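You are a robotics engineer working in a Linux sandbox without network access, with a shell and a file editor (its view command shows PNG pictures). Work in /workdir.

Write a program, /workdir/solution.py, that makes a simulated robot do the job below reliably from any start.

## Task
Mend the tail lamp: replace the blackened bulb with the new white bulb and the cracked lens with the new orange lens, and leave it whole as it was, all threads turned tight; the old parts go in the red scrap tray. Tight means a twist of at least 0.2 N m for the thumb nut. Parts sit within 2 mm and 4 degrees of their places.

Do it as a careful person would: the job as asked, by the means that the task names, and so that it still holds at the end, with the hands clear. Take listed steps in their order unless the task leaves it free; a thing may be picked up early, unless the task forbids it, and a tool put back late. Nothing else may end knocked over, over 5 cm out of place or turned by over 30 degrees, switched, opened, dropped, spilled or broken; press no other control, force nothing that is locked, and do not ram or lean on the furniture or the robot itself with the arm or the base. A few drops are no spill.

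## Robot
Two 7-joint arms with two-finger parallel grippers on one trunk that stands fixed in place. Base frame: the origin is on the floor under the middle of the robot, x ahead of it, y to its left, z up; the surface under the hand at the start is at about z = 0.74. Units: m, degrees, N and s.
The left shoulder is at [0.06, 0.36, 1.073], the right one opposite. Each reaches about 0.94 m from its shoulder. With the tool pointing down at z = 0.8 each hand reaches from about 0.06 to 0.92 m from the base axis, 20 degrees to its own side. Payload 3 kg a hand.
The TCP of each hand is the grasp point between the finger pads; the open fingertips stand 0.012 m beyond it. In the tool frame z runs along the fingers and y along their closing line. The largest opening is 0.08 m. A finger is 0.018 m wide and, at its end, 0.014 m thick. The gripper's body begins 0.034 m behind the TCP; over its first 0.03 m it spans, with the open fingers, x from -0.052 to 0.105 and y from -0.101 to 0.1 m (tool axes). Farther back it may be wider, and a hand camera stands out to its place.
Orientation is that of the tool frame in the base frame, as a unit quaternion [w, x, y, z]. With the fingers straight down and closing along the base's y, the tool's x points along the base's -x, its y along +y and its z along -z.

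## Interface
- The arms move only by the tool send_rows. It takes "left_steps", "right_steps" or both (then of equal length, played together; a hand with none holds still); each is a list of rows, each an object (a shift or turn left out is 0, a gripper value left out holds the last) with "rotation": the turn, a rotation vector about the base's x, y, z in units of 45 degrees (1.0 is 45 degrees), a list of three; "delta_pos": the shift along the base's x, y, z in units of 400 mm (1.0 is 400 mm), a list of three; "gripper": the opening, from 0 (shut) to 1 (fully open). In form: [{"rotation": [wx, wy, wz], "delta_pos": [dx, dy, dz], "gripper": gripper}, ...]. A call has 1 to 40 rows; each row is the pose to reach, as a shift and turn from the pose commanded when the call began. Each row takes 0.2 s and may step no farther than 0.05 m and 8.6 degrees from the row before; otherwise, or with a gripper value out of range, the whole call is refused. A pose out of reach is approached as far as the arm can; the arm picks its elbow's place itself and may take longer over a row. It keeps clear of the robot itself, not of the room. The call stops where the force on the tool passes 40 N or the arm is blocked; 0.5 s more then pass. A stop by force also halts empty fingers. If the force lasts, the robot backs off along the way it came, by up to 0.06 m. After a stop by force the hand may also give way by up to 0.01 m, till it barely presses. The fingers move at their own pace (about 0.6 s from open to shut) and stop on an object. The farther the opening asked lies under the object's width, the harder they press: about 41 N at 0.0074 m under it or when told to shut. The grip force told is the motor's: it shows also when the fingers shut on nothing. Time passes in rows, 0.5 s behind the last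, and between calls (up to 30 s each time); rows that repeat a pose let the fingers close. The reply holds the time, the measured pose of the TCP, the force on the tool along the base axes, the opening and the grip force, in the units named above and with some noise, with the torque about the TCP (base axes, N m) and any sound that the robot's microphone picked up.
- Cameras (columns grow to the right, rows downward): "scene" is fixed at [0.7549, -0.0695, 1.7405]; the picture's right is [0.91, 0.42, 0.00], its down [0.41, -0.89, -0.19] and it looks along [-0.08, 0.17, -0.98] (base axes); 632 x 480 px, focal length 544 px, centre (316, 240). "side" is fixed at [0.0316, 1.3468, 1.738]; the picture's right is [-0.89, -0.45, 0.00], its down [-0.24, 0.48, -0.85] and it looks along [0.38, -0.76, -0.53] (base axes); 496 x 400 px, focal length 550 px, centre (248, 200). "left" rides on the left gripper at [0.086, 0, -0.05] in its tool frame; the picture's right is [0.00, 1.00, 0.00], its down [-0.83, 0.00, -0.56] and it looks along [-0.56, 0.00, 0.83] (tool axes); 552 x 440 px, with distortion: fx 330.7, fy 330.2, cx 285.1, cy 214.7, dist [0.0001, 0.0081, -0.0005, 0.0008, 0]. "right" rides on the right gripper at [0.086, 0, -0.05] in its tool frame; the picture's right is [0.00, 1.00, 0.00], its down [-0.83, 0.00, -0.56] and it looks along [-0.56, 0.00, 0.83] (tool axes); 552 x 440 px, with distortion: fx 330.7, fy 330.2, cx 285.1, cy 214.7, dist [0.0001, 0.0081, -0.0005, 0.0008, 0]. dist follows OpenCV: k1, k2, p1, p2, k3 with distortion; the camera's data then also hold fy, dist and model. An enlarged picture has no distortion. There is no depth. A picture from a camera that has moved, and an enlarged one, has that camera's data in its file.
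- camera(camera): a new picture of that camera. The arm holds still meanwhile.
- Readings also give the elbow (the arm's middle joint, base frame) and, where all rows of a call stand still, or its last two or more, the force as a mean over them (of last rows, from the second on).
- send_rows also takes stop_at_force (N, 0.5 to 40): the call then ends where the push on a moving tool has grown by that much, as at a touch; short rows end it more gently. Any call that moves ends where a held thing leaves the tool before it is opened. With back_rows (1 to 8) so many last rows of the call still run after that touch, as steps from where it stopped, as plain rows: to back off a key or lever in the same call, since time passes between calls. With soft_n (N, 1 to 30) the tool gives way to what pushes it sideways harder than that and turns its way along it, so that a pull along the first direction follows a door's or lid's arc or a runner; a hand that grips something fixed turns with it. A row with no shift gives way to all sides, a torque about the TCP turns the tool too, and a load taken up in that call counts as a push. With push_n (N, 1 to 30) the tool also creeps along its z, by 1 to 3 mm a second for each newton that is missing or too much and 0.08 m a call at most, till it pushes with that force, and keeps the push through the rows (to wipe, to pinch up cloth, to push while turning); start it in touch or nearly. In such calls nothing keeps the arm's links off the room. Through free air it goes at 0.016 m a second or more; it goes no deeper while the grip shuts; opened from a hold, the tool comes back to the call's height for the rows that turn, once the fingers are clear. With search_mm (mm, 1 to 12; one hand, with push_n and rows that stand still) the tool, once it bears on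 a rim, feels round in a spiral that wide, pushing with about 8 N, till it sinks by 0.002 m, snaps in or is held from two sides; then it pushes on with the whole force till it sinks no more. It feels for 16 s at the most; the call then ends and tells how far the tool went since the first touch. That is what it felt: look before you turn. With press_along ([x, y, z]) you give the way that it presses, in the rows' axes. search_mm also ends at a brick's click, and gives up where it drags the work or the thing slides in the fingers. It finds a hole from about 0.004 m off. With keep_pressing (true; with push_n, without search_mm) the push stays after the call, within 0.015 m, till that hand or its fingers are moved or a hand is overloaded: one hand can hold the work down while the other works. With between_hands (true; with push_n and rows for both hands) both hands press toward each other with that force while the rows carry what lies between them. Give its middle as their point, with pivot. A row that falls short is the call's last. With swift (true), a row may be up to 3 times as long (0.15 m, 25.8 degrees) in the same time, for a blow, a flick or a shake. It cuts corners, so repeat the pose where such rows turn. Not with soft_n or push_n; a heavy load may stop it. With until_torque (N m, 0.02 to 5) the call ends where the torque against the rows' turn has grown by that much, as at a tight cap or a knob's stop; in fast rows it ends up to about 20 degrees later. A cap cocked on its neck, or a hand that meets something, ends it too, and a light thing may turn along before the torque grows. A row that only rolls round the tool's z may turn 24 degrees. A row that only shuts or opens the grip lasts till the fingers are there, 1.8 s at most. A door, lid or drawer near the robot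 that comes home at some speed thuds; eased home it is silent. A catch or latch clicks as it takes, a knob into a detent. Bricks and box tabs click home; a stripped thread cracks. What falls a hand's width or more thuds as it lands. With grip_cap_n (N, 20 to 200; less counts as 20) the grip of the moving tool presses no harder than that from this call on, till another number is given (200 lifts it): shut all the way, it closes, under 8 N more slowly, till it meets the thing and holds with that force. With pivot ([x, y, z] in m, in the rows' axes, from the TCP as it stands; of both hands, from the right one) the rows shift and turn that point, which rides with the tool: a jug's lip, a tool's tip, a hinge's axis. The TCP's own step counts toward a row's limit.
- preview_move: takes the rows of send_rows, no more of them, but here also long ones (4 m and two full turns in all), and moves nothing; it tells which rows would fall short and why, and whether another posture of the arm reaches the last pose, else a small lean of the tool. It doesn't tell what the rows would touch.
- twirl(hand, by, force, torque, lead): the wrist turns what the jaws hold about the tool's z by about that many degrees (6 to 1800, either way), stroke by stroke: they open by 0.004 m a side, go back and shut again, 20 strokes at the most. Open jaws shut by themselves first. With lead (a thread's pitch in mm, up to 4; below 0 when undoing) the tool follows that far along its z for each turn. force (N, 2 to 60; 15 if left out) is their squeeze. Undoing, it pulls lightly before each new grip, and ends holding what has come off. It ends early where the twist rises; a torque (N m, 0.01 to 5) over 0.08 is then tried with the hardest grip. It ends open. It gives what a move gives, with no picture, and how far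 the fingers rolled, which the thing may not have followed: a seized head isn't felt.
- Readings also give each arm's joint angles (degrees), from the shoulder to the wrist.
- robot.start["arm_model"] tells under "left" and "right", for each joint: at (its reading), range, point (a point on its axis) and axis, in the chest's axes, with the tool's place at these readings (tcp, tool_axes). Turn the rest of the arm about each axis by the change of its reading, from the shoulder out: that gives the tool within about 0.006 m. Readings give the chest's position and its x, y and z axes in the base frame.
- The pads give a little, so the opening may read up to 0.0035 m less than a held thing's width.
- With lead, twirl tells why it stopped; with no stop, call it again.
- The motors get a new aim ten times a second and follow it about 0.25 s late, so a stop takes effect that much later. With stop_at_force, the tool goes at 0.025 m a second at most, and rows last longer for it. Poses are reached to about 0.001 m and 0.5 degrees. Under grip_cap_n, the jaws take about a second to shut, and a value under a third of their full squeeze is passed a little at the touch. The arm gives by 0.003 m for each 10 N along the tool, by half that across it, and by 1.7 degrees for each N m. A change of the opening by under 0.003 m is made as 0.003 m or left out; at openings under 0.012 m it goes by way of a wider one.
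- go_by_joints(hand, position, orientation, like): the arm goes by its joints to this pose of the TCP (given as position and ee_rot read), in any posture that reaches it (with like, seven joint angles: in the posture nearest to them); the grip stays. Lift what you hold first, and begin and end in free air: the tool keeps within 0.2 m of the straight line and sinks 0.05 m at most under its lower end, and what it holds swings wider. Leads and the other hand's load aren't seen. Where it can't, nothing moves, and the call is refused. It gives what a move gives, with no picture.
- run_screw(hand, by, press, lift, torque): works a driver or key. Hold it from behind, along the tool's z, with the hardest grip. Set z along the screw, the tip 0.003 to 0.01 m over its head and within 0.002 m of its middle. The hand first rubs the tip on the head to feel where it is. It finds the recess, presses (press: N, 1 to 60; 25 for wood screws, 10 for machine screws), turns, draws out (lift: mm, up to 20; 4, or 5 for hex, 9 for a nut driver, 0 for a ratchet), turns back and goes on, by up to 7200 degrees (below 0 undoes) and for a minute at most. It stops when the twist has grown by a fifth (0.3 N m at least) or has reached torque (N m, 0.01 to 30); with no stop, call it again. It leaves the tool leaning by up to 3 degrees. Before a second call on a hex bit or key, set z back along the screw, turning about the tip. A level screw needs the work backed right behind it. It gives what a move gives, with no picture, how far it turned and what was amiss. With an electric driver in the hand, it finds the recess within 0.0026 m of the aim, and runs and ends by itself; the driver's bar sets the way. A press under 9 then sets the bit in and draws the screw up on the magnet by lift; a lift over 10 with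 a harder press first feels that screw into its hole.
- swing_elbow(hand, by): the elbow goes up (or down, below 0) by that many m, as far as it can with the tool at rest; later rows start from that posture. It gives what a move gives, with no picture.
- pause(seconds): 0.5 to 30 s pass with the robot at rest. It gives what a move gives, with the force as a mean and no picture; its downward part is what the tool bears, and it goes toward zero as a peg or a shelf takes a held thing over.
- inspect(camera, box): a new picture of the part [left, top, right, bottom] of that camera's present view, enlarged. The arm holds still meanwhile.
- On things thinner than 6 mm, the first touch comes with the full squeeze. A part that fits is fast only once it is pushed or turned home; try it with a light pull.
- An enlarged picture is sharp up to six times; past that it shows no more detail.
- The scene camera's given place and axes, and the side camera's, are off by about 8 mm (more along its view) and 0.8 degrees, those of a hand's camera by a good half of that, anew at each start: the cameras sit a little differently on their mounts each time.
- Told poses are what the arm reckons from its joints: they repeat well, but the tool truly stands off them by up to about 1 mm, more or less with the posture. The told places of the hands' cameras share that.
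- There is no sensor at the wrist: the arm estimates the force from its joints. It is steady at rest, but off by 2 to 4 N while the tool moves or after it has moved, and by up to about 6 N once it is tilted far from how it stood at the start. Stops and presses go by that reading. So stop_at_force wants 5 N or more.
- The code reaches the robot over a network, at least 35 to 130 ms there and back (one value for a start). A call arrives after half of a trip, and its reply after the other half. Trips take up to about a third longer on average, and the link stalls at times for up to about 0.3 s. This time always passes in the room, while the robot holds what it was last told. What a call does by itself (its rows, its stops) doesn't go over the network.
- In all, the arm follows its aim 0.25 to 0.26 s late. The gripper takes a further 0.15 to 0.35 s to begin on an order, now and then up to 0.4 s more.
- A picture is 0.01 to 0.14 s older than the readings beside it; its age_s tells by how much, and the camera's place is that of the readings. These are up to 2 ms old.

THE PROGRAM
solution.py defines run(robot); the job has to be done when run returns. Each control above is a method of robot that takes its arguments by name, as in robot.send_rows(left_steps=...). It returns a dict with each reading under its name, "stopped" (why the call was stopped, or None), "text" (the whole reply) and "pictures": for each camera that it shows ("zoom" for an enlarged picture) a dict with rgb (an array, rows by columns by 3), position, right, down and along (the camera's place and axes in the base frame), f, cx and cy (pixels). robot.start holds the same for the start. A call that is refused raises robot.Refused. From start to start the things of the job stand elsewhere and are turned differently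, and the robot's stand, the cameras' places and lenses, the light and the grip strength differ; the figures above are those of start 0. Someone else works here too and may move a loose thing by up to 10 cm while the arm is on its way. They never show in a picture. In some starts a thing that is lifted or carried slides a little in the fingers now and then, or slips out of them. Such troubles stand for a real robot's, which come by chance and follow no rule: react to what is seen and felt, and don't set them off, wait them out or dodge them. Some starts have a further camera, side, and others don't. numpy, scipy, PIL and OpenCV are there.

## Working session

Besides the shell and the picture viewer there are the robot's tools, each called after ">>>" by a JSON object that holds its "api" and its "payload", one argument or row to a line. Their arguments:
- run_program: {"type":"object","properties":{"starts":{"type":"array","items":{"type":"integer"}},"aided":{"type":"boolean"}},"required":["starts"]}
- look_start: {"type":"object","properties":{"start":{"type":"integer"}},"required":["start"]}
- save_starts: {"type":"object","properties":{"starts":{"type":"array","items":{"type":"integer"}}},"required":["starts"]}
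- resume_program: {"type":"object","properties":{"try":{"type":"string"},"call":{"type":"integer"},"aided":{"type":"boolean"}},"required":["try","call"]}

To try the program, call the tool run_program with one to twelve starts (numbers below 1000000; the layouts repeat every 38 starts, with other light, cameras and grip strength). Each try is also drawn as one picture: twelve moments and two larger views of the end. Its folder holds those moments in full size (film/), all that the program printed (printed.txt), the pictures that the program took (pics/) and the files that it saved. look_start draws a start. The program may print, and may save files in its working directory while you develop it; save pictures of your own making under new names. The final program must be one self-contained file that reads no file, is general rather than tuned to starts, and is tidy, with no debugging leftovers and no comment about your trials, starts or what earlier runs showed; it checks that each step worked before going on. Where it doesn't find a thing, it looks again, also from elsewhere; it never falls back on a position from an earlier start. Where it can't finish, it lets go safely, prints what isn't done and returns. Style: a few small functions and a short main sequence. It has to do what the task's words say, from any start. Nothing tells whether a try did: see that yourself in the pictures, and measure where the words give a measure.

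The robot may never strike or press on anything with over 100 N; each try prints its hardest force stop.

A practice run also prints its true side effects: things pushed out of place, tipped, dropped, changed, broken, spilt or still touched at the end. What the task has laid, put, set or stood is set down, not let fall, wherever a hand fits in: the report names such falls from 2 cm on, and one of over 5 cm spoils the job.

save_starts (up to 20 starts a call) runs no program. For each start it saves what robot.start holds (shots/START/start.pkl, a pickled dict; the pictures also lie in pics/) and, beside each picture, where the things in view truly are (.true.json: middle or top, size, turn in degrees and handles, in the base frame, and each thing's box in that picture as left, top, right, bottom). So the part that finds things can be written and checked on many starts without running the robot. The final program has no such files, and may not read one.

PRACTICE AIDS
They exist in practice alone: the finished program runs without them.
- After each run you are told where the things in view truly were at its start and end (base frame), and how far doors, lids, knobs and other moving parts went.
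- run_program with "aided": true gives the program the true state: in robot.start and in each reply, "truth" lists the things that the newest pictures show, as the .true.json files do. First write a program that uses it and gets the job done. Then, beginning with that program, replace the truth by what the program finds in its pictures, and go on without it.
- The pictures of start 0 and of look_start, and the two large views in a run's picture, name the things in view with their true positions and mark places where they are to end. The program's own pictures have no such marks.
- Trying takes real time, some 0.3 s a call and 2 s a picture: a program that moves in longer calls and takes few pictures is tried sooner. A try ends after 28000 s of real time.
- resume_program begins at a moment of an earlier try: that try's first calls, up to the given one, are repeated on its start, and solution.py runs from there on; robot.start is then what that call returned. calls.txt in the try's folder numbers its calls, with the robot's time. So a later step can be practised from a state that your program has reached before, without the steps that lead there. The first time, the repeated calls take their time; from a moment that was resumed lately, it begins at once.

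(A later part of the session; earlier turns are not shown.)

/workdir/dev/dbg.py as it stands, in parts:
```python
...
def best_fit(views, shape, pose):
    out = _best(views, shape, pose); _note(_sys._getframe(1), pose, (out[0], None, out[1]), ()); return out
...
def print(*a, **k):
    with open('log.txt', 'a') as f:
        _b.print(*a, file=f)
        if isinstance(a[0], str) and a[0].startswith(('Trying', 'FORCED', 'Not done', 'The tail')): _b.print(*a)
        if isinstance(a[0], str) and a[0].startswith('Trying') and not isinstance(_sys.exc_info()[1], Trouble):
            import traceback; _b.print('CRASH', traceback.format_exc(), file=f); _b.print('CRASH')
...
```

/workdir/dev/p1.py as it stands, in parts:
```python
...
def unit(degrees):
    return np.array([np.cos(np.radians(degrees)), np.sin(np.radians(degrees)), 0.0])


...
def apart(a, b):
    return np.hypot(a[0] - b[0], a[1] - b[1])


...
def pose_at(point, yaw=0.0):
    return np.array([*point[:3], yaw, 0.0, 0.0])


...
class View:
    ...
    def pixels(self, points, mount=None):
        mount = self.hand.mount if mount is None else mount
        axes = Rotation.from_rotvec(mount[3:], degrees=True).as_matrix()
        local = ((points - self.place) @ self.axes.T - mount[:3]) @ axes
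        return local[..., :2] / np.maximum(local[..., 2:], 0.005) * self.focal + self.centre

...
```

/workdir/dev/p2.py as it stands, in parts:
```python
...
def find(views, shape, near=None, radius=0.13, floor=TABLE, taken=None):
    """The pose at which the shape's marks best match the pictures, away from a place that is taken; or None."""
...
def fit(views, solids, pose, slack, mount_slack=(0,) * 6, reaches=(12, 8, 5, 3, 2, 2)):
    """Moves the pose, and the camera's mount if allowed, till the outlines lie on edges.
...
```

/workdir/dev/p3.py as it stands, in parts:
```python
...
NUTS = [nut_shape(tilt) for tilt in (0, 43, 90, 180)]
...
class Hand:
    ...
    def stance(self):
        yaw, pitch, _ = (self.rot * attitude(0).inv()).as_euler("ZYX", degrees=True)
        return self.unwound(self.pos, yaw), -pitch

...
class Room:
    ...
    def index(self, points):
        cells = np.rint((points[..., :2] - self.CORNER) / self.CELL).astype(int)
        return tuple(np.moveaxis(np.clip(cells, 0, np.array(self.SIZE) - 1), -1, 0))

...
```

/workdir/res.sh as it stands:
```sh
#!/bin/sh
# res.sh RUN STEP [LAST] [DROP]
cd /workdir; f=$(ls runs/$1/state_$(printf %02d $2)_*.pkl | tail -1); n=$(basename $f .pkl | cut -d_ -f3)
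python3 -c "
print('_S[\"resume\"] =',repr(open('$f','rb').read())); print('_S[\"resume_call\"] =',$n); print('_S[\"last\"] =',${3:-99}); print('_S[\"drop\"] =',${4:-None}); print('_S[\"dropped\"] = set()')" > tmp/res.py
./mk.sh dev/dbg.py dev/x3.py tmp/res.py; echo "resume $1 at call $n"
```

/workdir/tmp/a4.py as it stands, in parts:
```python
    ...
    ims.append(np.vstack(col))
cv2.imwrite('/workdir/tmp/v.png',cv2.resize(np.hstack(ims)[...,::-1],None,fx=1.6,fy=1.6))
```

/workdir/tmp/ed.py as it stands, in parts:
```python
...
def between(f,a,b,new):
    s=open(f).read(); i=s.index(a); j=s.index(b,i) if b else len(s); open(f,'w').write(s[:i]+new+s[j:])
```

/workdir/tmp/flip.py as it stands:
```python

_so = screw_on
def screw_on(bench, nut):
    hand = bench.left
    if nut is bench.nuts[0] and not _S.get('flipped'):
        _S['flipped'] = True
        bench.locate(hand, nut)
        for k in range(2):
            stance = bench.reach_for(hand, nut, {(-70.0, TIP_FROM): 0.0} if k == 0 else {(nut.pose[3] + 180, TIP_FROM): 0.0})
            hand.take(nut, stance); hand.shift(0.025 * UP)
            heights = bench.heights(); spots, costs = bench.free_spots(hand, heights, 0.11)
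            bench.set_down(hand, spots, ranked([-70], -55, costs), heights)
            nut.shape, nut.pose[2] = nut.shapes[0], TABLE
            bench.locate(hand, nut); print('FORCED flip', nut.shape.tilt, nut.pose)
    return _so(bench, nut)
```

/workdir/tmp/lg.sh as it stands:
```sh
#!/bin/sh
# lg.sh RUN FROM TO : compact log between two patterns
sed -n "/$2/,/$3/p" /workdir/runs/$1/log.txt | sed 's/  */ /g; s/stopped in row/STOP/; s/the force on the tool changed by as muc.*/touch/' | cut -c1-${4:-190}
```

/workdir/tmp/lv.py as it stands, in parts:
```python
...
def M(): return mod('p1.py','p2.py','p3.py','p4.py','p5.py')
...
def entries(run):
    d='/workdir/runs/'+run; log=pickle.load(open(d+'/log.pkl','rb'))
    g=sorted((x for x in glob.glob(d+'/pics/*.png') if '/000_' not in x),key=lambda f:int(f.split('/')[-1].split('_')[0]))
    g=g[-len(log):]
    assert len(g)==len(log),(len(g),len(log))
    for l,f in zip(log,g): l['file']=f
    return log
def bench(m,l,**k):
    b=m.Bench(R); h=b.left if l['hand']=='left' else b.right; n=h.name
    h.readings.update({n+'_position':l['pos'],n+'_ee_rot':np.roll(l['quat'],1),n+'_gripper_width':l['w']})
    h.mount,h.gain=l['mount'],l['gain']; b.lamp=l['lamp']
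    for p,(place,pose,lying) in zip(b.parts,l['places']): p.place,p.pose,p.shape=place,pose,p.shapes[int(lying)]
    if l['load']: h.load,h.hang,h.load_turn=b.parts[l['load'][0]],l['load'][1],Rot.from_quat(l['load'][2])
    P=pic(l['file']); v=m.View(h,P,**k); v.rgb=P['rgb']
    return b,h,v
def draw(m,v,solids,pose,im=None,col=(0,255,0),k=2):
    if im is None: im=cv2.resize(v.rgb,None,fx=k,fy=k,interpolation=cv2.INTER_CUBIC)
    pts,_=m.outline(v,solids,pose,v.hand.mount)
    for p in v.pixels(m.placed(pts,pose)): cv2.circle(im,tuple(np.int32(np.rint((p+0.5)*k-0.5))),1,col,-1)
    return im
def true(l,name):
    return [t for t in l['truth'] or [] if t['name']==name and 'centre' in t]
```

>>> {"api": "resume_program", "payload": {
  "try": "034_start25",
  "call": 306,
  "aided": true
}}

```text
start 25: the program ran to its end; ended at 1007 s after 170 calls; force stops 0; side effects: none; picture: runs/036_start25/film.png
truly, at the start (base frame, m): tail lamp body middle [0.641, 0.075, 0.766], turned -99.0 degrees; orange lens middle [0.605, 0.342, 0.76], turned 42.0 degrees; red lens middle [0.641, 0.075, 0.782], turned -99.0 degrees; white lens middle [0.631, 0.014, 0.782], turned -99.0 degrees; chrome bezel middle [0.641, 0.075, 0.773], turned -99.0 degrees; white bulb middle [0.688, 0.26, 0.751], turned 102.0 degrees; thumb nut middle [0.657, 0.18, 0.786], turned -99.0 degrees; thumb nut middle [0.624, -0.029, 0.786], turned -99.0 degrees; cracked lens middle [0.651, 0.137, 0.782], turned -99.0 degrees; red scrap tray inside top [0.72, -0.155, 0.744], turned -90.0 degrees; drilled block middle [0.74, 0.435, 0.749], turned -90.0 degrees; red scrap tray middle [0.72, -0.155, 0.755], turned -90.0 degrees; tail lamp leaflet middle [0.932, 0.111,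 0.873], turned -90.0 degrees
truly, at the end (base frame, m): tail lamp body middle [0.64, 0.079, 0.766], turned -99.0 degrees; orange lens middle [0.648, 0.14, 0.782], turned 36.0 degrees; red lens middle [0.638, 0.079, 0.782], turned -111.0 degrees; white lens middle [0.629, 0.018, 0.782], turned -111.0 degrees; chrome bezel middle [0.639, 0.079, 0.773], turned -99.0 degrees; white bulb middle [0.649, 0.14, 0.768], turned -151.0 degrees; thumb nut middle [0.656, 0.184, 0.786], turned 139.0 degrees; thumb nut middle [0.623, -0.025, 0.786], turned -136.0 degrees; blackened bulb middle [0.728, -0.109, 0.766], turned -90.0 degrees; cracked lens middle [0.718, -0.17, 0.764], turned 0.0 degrees; red scrap tray inside top [0.72, -0.155, 0.744], turned -90.0 degrees; drilled block middle [0.74, 0.435, 0.749], turned -90.0 degrees
Trying to screw a thumb nut tight: the thumb nut slipped out of the fingers
Not done: put the lamp back
```

```bash
cd /workdir && tmp/lg.sh 036_start25 "slipped" "held thumb" 180 | grep -v free_hands | head -36; ./res.sh 034_start28 11 11 >/dev/null; ./mk.sh dev/dbg.py dev/x3.py tmp/res.py tmp/flip.py; ls runs/034_start28/state_11*
```

```text
Trying to screw a thumb nut tight: the thumb nut slipped out of the fingers
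 652.3 #324 fit measure thumb nut [0.584 0.2656 0.74 ] [0. 0. 0.] m 0.89 moved [-3.2 -0.1 0. ] ('ERR', [-2.0, -0.4], 0.747, -81.0, 0) 
 652.3 #324 fit measure thumb nut [0.5867 0.2655 0.743 ] [-0.5 0. 0. ] m 0.70 moved [2. 0.3 0. ] ('ERR', [0.7, -0.5], 0.747, -81.0, 0) 
 652.3 #324 fit measure thumb nut [0.5849 0.2649 0.743 ] [-6.5 0. 0. ] m 0.61 moved [-0.8 0.7 0. ] ('ERR', [-1.1, -1.1], 0.747, -81.0, 0) 
 652.3 #324 fit measure thumb nut [0.5869 0.265 0.743 ] [0. 0. 0.] m 0.65 moved [-1.8 -2.2 0. ] ('ERR', [0.9, -1.0], 0.747, -81.0, 0) 
 655.8 #326 fit track lamp [0.6371 0.0761 0.74 ] [261.3 0. 0. ] m 0.83 moved [-0. 0.2 0. ] ('ERR', [-1.9, 0.1], 0.766, -99.0, 0) 
 655.8 plan reach_for [0.584 0.2656 0.7545] 281.3 0
 657.9 #328 fit measure thumb nut [0.5844 0.2659 0.74 ] [0. 0. 0.] m 0.84 moved [-1. 3.3 0. ] ('ERR', [-1.6, -0.1], 0.747, -81.0, 0) 
 657.9 #328 fit measure thumb nut [0.5836 0.2679 0.743 ] [271.8 0. 0. ] m 0.60 moved [-0.4 2.3 0. ] ('ERR', [-2.4, 1.9], 0.747, -81.0, 0) 
 657.9 #328 fit measure thumb nut [0.5852 0.2597 0.743 ] [279.1 0. 0. ] m 0.41 moved [ 1.2 -4.8 0. ] ('ERR', [-0.8, -6.3], 0.747, -81.0, 0) 
 657.9 #328 fit measure thumb nut [0.5854 0.2623 0.743 ] [0. 0. 0.] m 0.51 moved [ 0.7 -2.5 0. ] ('ERR', [-0.6, -3.7], 0.747, -81.0, 0) 
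 663.3 #332 l go<lower [0.5837 0.2663 0.7558] [-79. 0.3] F [1.2, -0.4, 1.3] Tz -0.09 w 0.0414 j3 1 
 666.0 #334 l grip<clasp<take [0.5847 0.2662 0.7546] [-78.6 -0.2] F [1.3, -2.0, -0.4] Tz -0.02 w 0.025 j3 1 
 666.8 #335 l shift<pick<fetch [0.584 0.2661 0.7789] [-78.6 -0.3] F [0.6, -0.5, -0.4] Tz -0.14 w 0.025 j3 1 
 668.4 held thumb nut true offset [-0.1 0.8 7.2] hang [-0.3 -0. 14.6] yaw -101.0 -99 tilt 0
1610 solution.py
runs/034_start28/state_11_279.pkl
```

>>> {"api": "resume_program", "payload": {
  "try": "034_start28",
  "call": 279,
  "aided": true
}}

```text
start 28: the program ran to its end; ended at 929 s after 175 calls; force stops 0; side effects: none; picture: runs/037_start28/film.png
truly, at the start (base frame, m): tail lamp body middle [0.571, -0.009, 0.766], turned -80.0 degrees; orange lens middle [0.459, 0.349, 0.76], turned 19.0 degrees; red lens middle [0.571, -0.009, 0.782], turned -80.0 degrees; white lens middle [0.582, -0.07, 0.782], turned -80.0 degrees; chrome bezel middle [0.571, -0.009, 0.773], turned -80.0 degrees; white bulb middle [0.538, 0.274, 0.751], turned 2.0 degrees; thumb nut middle [0.553, 0.095, 0.786], turned -80.0 degrees; thumb nut middle [0.589, -0.114, 0.786], turned -80.0 degrees; cracked lens middle [0.56, 0.052, 0.782], turned -80.0 degrees; red scrap tray inside top [0.62, -0.255, 0.744], turned -90.0 degrees; drilled block middle [0.64, 0.335, 0.749], turned -90.0 degrees; red scrap tray middle [0.62, -0.255, 0.755], turned -90.0 degrees; tail lamp leaflet middle [0.943, 0.103, 0.873], turned -89.0 degrees
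truly, at the end (base frame, m): tail lamp body middle [0.572, -0.011, 0.766], turned -80.0 degrees; orange lens middle [0.561, 0.05, 0.782], turned 18.0 degrees; red lens middle [0.572, -0.011, 0.782], turned -92.0 degrees; white lens middle [0.583, -0.072, 0.782], turned -96.0 degrees; chrome bezel middle [0.573, -0.011, 0.774], turned -79.0 degrees; white bulb middle [0.561, 0.049, 0.768], turned -91.0 degrees; thumb nut middle [0.553, 0.093, 0.786], turned -67.0 degrees; thumb nut middle [0.421, -0.141, 0.747], turned -146.0 degrees; blackened bulb middle [0.636, -0.302, 0.766], turned -89.0 degrees; cracked lens middle [0.619, -0.24, 0.764], turned 0.0 degrees; red scrap tray inside top [0.62, -0.255, 0.744], turned -90.0 degrees; drilled block middle [0.64, 0.335, 0.749], turned -90.0 degrees; red scrap tray middle [0.62, -0.255, 0.755], turned -90.0 degrees
FORCED flip 90 [  0.4112   0.2097   0.743  108.3125   0.       0.    ]
FORCED flip 0 [0.4076 0.2123 0.74   0.     0.     0.    ]
Not done: screw a thumb nut tight; put the lamp back
```

```bash
cd /workdir && cat > tmp/best.py <<'E'
import sys,re
# keep, of successive 'fit measure' lines of one picture, only the matches and the best line
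out=[];grp=[]
def flush():
    if grp:
        ms=[float(re.search(r' m (\S+)',g)[1]) for g in grp]; out.append(re.sub(r' moved \[.*?\]','',grp[ms.index(max(ms))].rstrip())+' '+str(ms)+'\n'); grp.clear()
for l in sys.stdin:
    if 'fit measure' in l and (not grp or l.split()[1]==grp[0].split()[1]): grp.append(l); continue
    flush()
    if 'fit measure' in l: grp.append(l)
    else: out.append(l)
flush(); sys.stdout.write(''.join(out))
E
tmp/lg.sh 037_start28 "screw_on" "held thumb" 200 | python3 tmp/best.py | grep -v "free_hands\|back_off\|let_go" | head -50
```

```text
===== 599.7 #280 screw_on ['thumb nut']
 602.1 #282 fit measure thumb nut [0.5553 0.1909 0.74 ] [0. 0. 0.] m 0.89 ('ERR', [0.3, -0.1], 0.747, -125.0, 0) [0.89, 0.66, 0.6, 0.67]
 602.1 plan reach_for [0.5553 0.1909 0.7545] -70.0 25.0
 604.5 #284 fit measure thumb nut [0.5558 0.1893 0.74 ] [0. 0. 0.] m 0.80 ('ERR', [0.8, -1.7], 0.747, -125.0, 0) [0.8, 0.46, 0.51, 0.5]
 610.0 #287 l go<lower [0.5557 0.1895 0.7568] [-70.2 25.2] F [1.8, 0.1, -1.5] Tz -0.12 w 0.0426 j3 37 
 612.3 #289 l grip<clasp<take [0.5552 0.1898 0.755 ] [-69.9 25.1] F [1.7, -0.2, -2.0] Tz -0.15 w 0.0244 j3 37 
 613.0 #290 l shift<screw_on<attempt [0.5561 0.1893 0.7796] [-69.9 25.1] F [1.2, -0.9, -1.1] Tz -0.22 w 0.0244 j3 39 
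 613.0 plan set_down [0.41 0.2062 0.7547] -70 -55
 618.2 #292 l go<set_down [0.4099 0.2059 0.7625] [-70.1 -55.2] F [1.0, -2.1, 0.9] Tz 0.01 w 0.0244 j3 -7 
 619.7 #293 l shift<touch_down<set_down [0.4101 0.2063 0.7568] [-70. -55.] F [1.1, -0.9, 2.1] Tz 0.17 w 0.0244 j3 -7 STOP 5 (left hand): touch
 624.4 #297 fit measure thumb nut [0.4112 0.2097 0.743 ] [108.3 0. 0. ] m 0.85 ('ERR', [0.2, -2.3], 0.752, -159.0, 90) [0.44, 0.81, 0.85, 0.52]
FORCED flip 90 [ 0.4112 0.2097 0.743 108.3125 0. 0. ]
 624.4 plan reach_for [0.4112 0.2097 0.7575] 288.3 25.0
 627.1 #299 fit measure thumb nut [0.4117 0.2096 0.743 ] [108.7 0. 0. ] m 0.79 ('ERR', [0.7, -2.4], 0.752, -159.0, 90) [0.59, 0.52, 0.79, 0.37]
 633.0 #303 l go<lower [0.4111 0.2093 0.7595] [-71.4 24.7] F [0.8, -1.8, 0.3] Tz -0.11 w 0.0412 j3 20 
 635.8 #305 l grip<clasp<take [0.4115 0.2095 0.7577] [-70.9 25.3] F [1.1, -0.9, -1.5] Tz -0.3 w 0.0232 j3 19 
 636.6 #306 l shift<screw_on<attempt [0.4123 0.21 0.7822] [-71.1 25.3] F [2.5, 0.1, -2.4] Tz -0.4 w 0.0232 j3 22 
 636.6 plan set_down [0.41 0.2064 0.7477] -70 -55
 642.5 #308 l go<set_down [0.4104 0.2062 0.7563] [-70. -54.8] F [0.5, 1.0, 3.3] Tz 0.14 w 0.0232 j3 -21 STOP 5 (left hand): touch
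 647.4 #312 fit measure thumb nut [0.4076 0.2123 0.74 ] [0. 0. 0.] m 0.89 ('ERR', [-3.4, 1.3], 0.747, 180.0, 180) [0.89, 0.82, 0.68, 0.88]
FORCED flip 0 [0.4076 0.2123 0.74 0. 0. 0. ]
 650.2 #314 fit track lamp [ 0.5736 -0.0103 0.74 ] [280.1 0. 0. ] m 0.82 moved [0.7 0. 0. ] ('ERR', [0.6, 0.7], 0.766, -80.0, 0) 
 650.2 plan reach_for [0.4076 0.2123 0.7545] 280.1 0
 652.8 #316 fit measure thumb nut [0.4114 0.2106 0.743 ] [0. 0. 0.] m 0.90 ('ERR', [0.4, -0.4], 0.747, 180.0, 180) [0.48, 0.48, 0.4, 0.9]
 652.8 plan reach_for [0.4114 0.2106 0.7575] 280.1 25.0
 654.0 #318 fit measure thumb nut [0.4112 0.2106 0.743 ] [0. 0. 0.] m 0.84 ('ERR', [0.2, -0.4], 0.747, 180.0, 180) [0.48, 0.44, 0.42, 0.84]
 658.4 #320 l go<lower [0.4109 0.2102 0.7598] [-80. 25.1] F [-0.4, -0.9, -0.8] Tz 0.11 w 0.044 j3 0 
 660.7 #322 l grip<clasp<take [0.4114 0.211 0.7574] [-79.7 24.8] F [-0.2, -1.3, -1.6] Tz -0.02 w 0.0241 j3 0 
 661.4 #323 l shift<pick<fetch [0.4119 0.2111 0.7824] [-79.7 24.7] F [1.1, -0.4, -1.9] Tz -0.23 w 0.0241 j3 0 
 661.4 plan set_down [0.4186 0.2163 0.7556] -15 -55.0
 667.3 #325 l go<set_down [0.4188 0.217 0.7636] [-14.3 -55. ] F [2.1, -0.8, 2.3] Tz -0.26 w 0.0241 j3 -32 
 668.9 #326 l shift<touch_down<set_down [0.4191 0.217 0.7566] [-14.5 -54.8] F [2.5, -1.7, 2.6] Tz -0.42 w 0.0241 j3 -31 STOP 6 (left hand): touch
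 671.0 plan reach_for [0.4055 0.2206 0.7545] 280.1 0
 674.2 #330 fit measure thumb nut [0.4108 0.2224 0.743 ] [166.1 0. 0. ] m 0.68 ('ERR', [-2.2, 1.4], 0.752, -104.0, 90) [0.32, 0.39, 0.35, 0.29, 0.31, 0.45, 0.68, 0.28]
 674.2 plan reach_for [0.4108 0.2224 0.7575] 166.1 25.0
 679.1 #332 fit measure thumb nut [0.4125 0.2219 0.743 ] [164.1 0. 0. ] m 0.83 ('ERR', [-0.5, 0.9], 0.752, -104.0, 90) [0.6, 0.62, 0.83, 0.37]
 685.0 #336 l go<lower [0.4128 0.2224 0.7602] [-196.1 24.8] F [-0.2, -2.0, 1.4] Tz -0.23 w 0.0431 j3 -1 
 687.3 #338 l grip<clasp<take [0.4124 0.2224 0.7572] [-195.8 25.1] F [0.5, -2.0, 1.9] Tz -0.17 w 0.0232 j3 -1 
 688.1 #339 l shift<pick<fetch [0.4121 0.2227 0.7819] [-195.8 25.1] F [0.1, -1.2, 0.1] Tz -0.26 w 0.0232 j3 -1 
 688.1 plan set_down [0.4186 0.2314 0.7519] -15 -55.0
 697.1 #342 l go<set_down [0.4182 0.2321 0.7599] [-15. -54.9] F [1.5, -0.7, 0.7] Tz -0.33 w 0.0232 j3 -36 
 698.4 #343 l shift<touch_down<set_down [0.418 0.2318 0.7567] [-15.1 -54.8] F [1.1, -0.9, 0.2] Tz -0.44 w 0.0232 j3 -36 STOP 4 (left hand): touch
 700.5 plan reach_for [0.4045 0.2355 0.7545] 280.1 0
 703.7 #347 fit measure thumb nut [0.4148 0.2329 0.743 ] [0. 0. 0.] m 0.85 ('ERR', [0.8, -0.1], 0.747, 51.0, 180) [0.5, 0.45, 0.44, 0.85]
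 703.7 plan reach_for [0.4148 0.2329 0.7575] 280.1 25.0
 705.0 #349 fit measure thumb nut [0.4149 0.2334 0.743 ] [0. 0. 0.] m 0.85 ('ERR', [0.9, 0.4], 0.747, 51.0, 180) [0.51, 0.38, 0.38, 0.85]
 709.3 #351 l go<lower [0.4149 0.2326 0.7598] [-80.1 24.8] F [1.7, -1.4, -0.1] Tz -0.24 w 0.0423 j3 -3 
 711.8 #353 l grip<clasp<take [0.4143 0.2341 0.757 ] [-79.8 24.9] F [2.6, -0.9, 0.3] Tz -0.19 w 0.0244 j3 -3 
 712.6 #354 l shift<pick<fetch [0.4144 0.234 0.7824] [-79.6 24.8] F [1.3, 0.6, -0.4] Tz -0.29 w 0.0244 j3 -3 
 712.6 plan set_down [0.4182 0.2315 0.756 ] -15 -55.0
```

```bash
cd /workdir && tmp/lg.sh 037_start28 "screw_on" "xxxx" 200 | python3 tmp/best.py | grep "fit measure\|held\|Trying" | tail -n +11 | cut -c1-170; cat > tmp/a7.py <<'E'
from lv import *
m=M(); ims=[]
def crop(im,v,p,k=2,r=80):
    c=np.int32((v.pixels(np.array(p))+0.5)*k); im=np.pad(im,((r,r),(r,r),(0,0))); return im[c[1]:c[1]+2*r,c[0]:c[0]+2*r]
for l in entries('037_start28'):
    ts=true(l,'thumb nut')
    if not ts or l['load']: continue
    t=min(ts,key=lambda t:np.linalg.norm(t['centre']-l['pos']))
    if t['tilt']!=90 or m.apart(t['centre'],l['pos'])>0.08: continue
    b,h,v=bench(m,l); sh=m.NUTS[2]; r=m.find([v],sh,np.array(t['centre']),0.02)
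    res=[m.fit([v],sh.solids,m.pose_at(r,y),[0.004,0.004,0,20,0,0]) for y in range(0,360,30)]
    print(l['n'],round(h.stance[0]),' '.join('%d:%.2f'%(p[3],mt) for p,_,mt in res))
    p=max(res,key=lambda x:x[2])[0]
    im=cv2.resize(v.rgb,None,fx=2,fy=2,interpolation=cv2.INTER_CUBIC)
    ims.append(np.vstack([crop(im,v,t['centre']),crop(draw(m,v,sh.solids,p),v,t['centre'])]))
cv2.imwrite('/workdir/tmp/v.png',cv2.resize(np.hstack(ims)[...,::-1],None,fx=1.6,fy=1.6))
E
cd tmp; python3 a7.py
```

```text
 705.0 #349 fit measure thumb nut [0.4149 0.2334 0.743 ] [0. 0. 0.] m 0.85 ('ERR', [0.9, 0.4], 0.747, 51.0, 180) [0.51, 0.38, 0.38, 0.85]
 725.5 #361 fit measure thumb nut [0.4107 0.238 0.743 ] [-17.3 0. 0. ] m 0.95 ('ERR', [-2.3, 1.0], 0.752, 73.0, 90) [0.32, 0.49, 0.95, 0.27]
 728.4 #363 fit measure thumb nut [0.4103 0.2372 0.743 ] [-16.1 0. 0. ] m 0.92 ('ERR', [-2.7, 0.2], 0.752, 73.0, 90) [0.48, 0.46, 0.92, 0.46]
 750.1 #377 fit measure thumb nut [0.4168 0.2326 0.74 ] [0. 0. 0.] m 0.82 ('ERR', [0.8, 0.6], 0.747, 52.0, 0) [0.82, 0.41, 0.37, 0.5]
 751.6 #379 fit measure thumb nut [0.4169 0.2316 0.74 ] [0. 0. 0.] m 0.85 ('ERR', [0.9, -0.4], 0.747, 52.0, 0) [0.85, 0.41, 0.39, 0.49]
 760.5 held thumb nut true offset [ 0.5 -0.3 6.8] hang [ 0.7 0. 14.6] yaw 51.0 -80 tilt 0
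297 -22 16:0.44 28:0.41 59:0.57 86:0.50 110:0.91 154:0.55 180:0.36 211:0.38 240:0.38 260:0.52 290:0.74 336:0.53
299 -72 -13:0.42 34:0.27 64:0.39 109:0.78 111:0.73 149:0.38 162:0.31 205:0.42 238:0.45 290:0.78 290:0.79 333:0.38
330 -80 3:0.23 27:0.33 34:0.31 89:0.24 133:0.22 140:0.30 180:0.36 217:0.27 243:0.18 269:0.23 309:0.27 313:0.29
332 -194 -4:0.23 24:0.23 29:0.24 82:0.19 123:0.32 131:0.26 173:0.28 207:0.23 217:0.21 269:0.20 311:0.20 327:0.26
361 -80 -17:0.96 32:0.30 48:0.22 96:0.14 121:0.20 163:0.70 166:0.43 216:0.21 234:0.27 272:0.17 315:0.26 342:0.95
363 -17 -15:0.90 29:0.36 60:0.29 77:0.34 122:0.27 161:0.60 165:0.65 205:0.32 256:0.29 266:0.30 297:0.39 342:0.94
```

View /workdir/tmp/v.png

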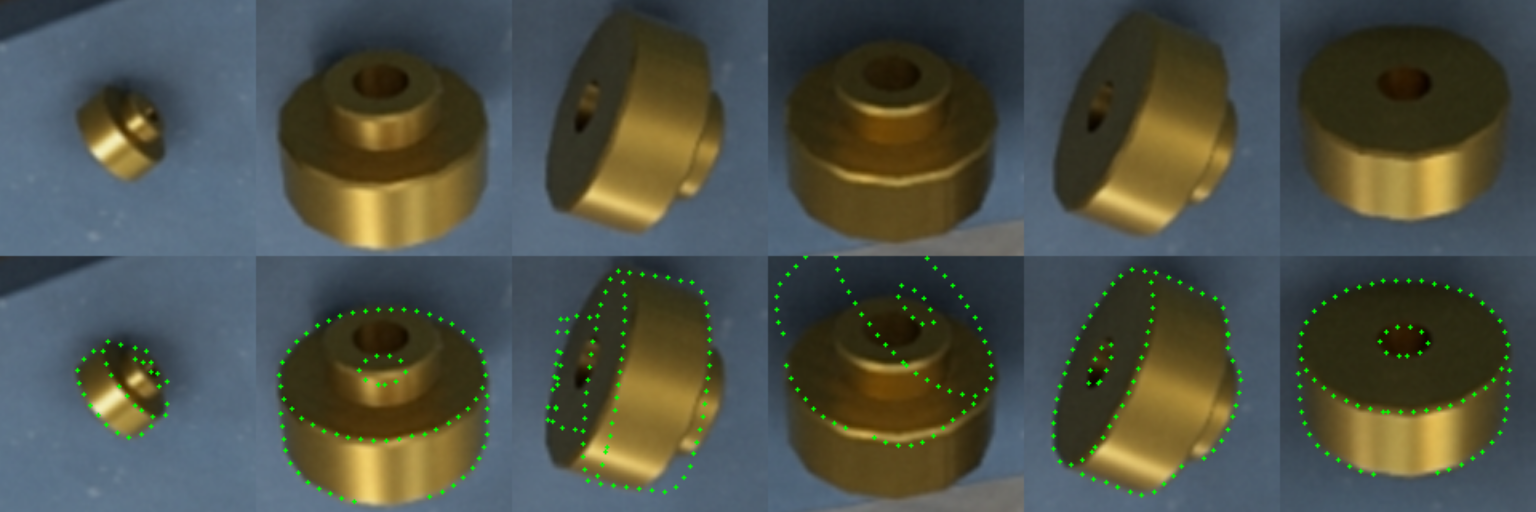

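```bash
cd /workdir && python3 - <<'E'
exec(open('/workdir/tmp/ed.py').read())
between(p2,'def best_fit(', None, '''def best_fit(views, shape, pose):
    """Fits from the pose, and from round about it while that doesn't match well; returns the best pose and its match."""
    slack = [0.004, 0.004, 0, 6 * bool(shape.period), 0, 0]
    starts = [pose] + [pose + pose_at(0.004 * unit(angle)) for angle in range(0, 360, 90)]
    if shape.period and not shape.turning_marks:
        tries = [fit(views, shape.solids, pose_at(pose, yaw), [0.006, 0.006, 0, 20, 0, 0], reaches=(24, 16, 8, 5, 3, 2))
                 for yaw in range(0, 360, 30)]
        starts = [max(tries, key=lambda result: result[2])[0]]
    best = pose, 0.0
    for reaches in ((12, 8, 5, 3, 2, 2), (6, 4, 3, 2, 2)):
        for start in starts:
            if best[1] < 0.8:
                fine, _, matched = fit(views, shape.solids, start, slack, reaches=reaches)
                best = (fine, matched) if matched > best[1] + 0.03 else best
        starts = [best[0] + pose_at(0.003 * unit(angle)) for angle in range(0, 360, 45)]
    return best
''')
E
cat > tmp/a8.py <<'E'
from lv import *
m=M()
for run in ('037_start28','034_start25'):
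 for l in entries(run):
    ts=true(l,'thumb nut')
    if not ts or l['load'] or l['n']>370: continue
    t=min(ts,key=lambda t:np.linalg.norm(t['centre']-l['pos']))
    if t['tilt']<20 or m.apart(t['centre'],l['pos'])>0.08: continue
    b,h,v=bench(m,l); o=[]
    for sh in m.NUTS:
        r=m.find([v],sh,np.array(t['centre']),0.02)
        if r is not None: p,mt=m.best_fit([v],sh,r); o.append('%d:%.2f(%d)'%(sh.tilt,mt,p[3]%360))
    print(l['n'],t['tilt'],round(l['pos'][2],2),*o)
E
cd tmp; python3 a8.py; cd ..; ./res.sh 034_start25 11 11; echo '_S["resume_call"]=323' >> tmp/res.py; ./mk.sh dev/dbg.py dev/x3.py tmp/res.py
```

```text
297 90 0.95 0:0.47(0) 43:0.81(96) 90:0.58(62) 180:0.54(0)
299 90 0.81 0:0.61(0) 43:0.56(296) 90:0.77(290) 180:0.37(0)
312 180 0.95 0:0.89(0) 43:0.75(60) 90:0.79(249) 180:0.88(0)
316 180 0.8 0:0.49(0) 43:0.34(82) 90:0.42(283) 180:0.91(0)
318 180 0.81 0:0.46(0) 43:0.43(307) 90:0.39(283) 180:0.84(0)
330 90 0.81 0:0.31(0) 43:0.46(228) 90:0.67(166) 180:0.29(0)
332 90 0.81 0:0.63(0) 43:0.54(243) 90:0.86(345) 180:0.35(0)
347 180 0.8 0:0.51(0) 43:0.46(86) 90:0.40(287) 180:0.86(0)
349 180 0.81 0:0.50(0) 43:0.40(258) 90:0.37(322) 180:0.87(0)
361 90 0.8 0:0.35(0) 43:0.49(230) 90:0.95(342) 180:0.28(0)
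363 90 0.81 0:0.49(0) 43:0.45(50) 90:0.91(343) 180:0.45(0)
323 43 0.95 0:0.54(0) 43:0.94(202) 90:0.63(15) 180:0.52(0)
327 43 0.8 0:0.33(0) 43:0.95(200) 90:0.43(1) 180:0.31(0)
329 43 0.95 0:0.54(0) 43:0.94(203) 90:0.67(6) 180:0.56(0)
331 43 0.8 0:0.32(0) 43:0.91(200) 90:0.45(148) 180:0.29(0)
333 43 0.95 0:0.54(0) 43:0.94(191) 90:0.69(5) 180:0.50(0)
335 43 0.95 0:0.65(0) 43:0.97(203) 90:0.69(339) 180:0.54(0)
337 43 0.81 0:0.32(0) 43:0.91(201) 90:0.44(200) 180:0.30(0)
339 43 0.95 0:0.59(0) 43:0.94(202) 90:0.67(5) 180:0.50(0)
341 43 0.81 0:0.29(0) 43:0.83(200) 90:0.44(153) 180:0.28(0)
343 43 0.95 0:0.57(0) 43:0.94(203) 90:0.68(12) 180:0.52(0)
349 43 0.81 0:0.33(0) 43:0.91(201) 90:0.43(329) 180:0.32(0)
351 43 0.95 0:0.51(0) 43:0.94(201) 90:0.67(5) 180:0.52(0)
353 43 0.81 0:0.33(0) 43:0.90(201) 90:0.45(155) 180:0.33(0)
355 43 0.95 0:0.51(0) 43:0.94(202) 90:0.67(4) 180:0.48(0)
357 43 0.8 0:0.30(0) 43:0.84(201) 90:0.43(342) 180:0.30(0)
359 43 0.95 0:0.51(0) 43:0.94(201) 90:0.69(6) 180:0.48(0)
361 43 0.81 0:0.33(0) 43:0.93(200) 90:0.48(143) 180:0.31(0)
363 43 0.95 0:0.46(0) 43:0.94(201) 90:0.67(7) 180:0.48(0)
365 43 0.95 0:0.59(0) 43:0.97(202) 90:0.59(150) 180:0.58(0)
1597 solution.py
resume 034_start25 at call 306
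1598 solution.py
```

>>> {"api": "resume_program", "payload": {
  "try": "034_start25",
  "call": 323,
  "aided": true
}}

```text
start 25: the program ran to its end; ended at 929 s after 134 calls; force stops 0; side effects: none; picture: runs/038_start25/film.png
truly, at the start (base frame, m): tail lamp body middle [0.641, 0.075, 0.766], turned -99.0 degrees; orange lens middle [0.605, 0.342, 0.76], turned 42.0 degrees; red lens middle [0.641, 0.075, 0.782], turned -99.0 degrees; white lens middle [0.631, 0.014, 0.782], turned -99.0 degrees; chrome bezel middle [0.641, 0.075, 0.773], turned -99.0 degrees; white bulb middle [0.688, 0.26, 0.751], turned 102.0 degrees; thumb nut middle [0.657, 0.18, 0.786], turned -99.0 degrees; thumb nut middle [0.624, -0.029, 0.786], turned -99.0 degrees; cracked lens middle [0.651, 0.137, 0.782], turned -99.0 degrees; red scrap tray inside top [0.72, -0.155, 0.744], turned -90.0 degrees; drilled block middle [0.74, 0.435, 0.749], turned -90.0 degrees; red scrap tray middle [0.72, -0.155, 0.755], turned -90.0 degrees; tail lamp leaflet middle [0.932, 0.111, 0.873], turned -90.0 degrees
truly, at the end (base frame, m): tail lamp body middle [0.638, 0.078, 0.766], turned -98.0 degrees; orange lens middle [0.647, 0.139, 0.782], turned 36.0 degrees; red lens middle [0.638, 0.078, 0.782], turned -111.0 degrees; white lens middle [0.629, 0.016, 0.782], turned -110.0 degrees; chrome bezel middle [0.638, 0.077, 0.774], turned -98.0 degrees; thumb nut middle [0.654, 0.183, 0.786], turned 167.0 degrees; thumb nut middle [0.51, -0.11, 0.747], turned -100.0 degrees; blackened bulb middle [0.728, -0.109, 0.766], turned -90.0 degrees; cracked lens middle [0.718, -0.17, 0.764], turned 0.0 degrees; red scrap tray inside top [0.72, -0.155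, 0.744], turned -90.0 degrees; drilled block middle [0.74, 0.435, 0.749], turned -90.0 degrees
Not done: screw a thumb nut tight; put the lamp back
```

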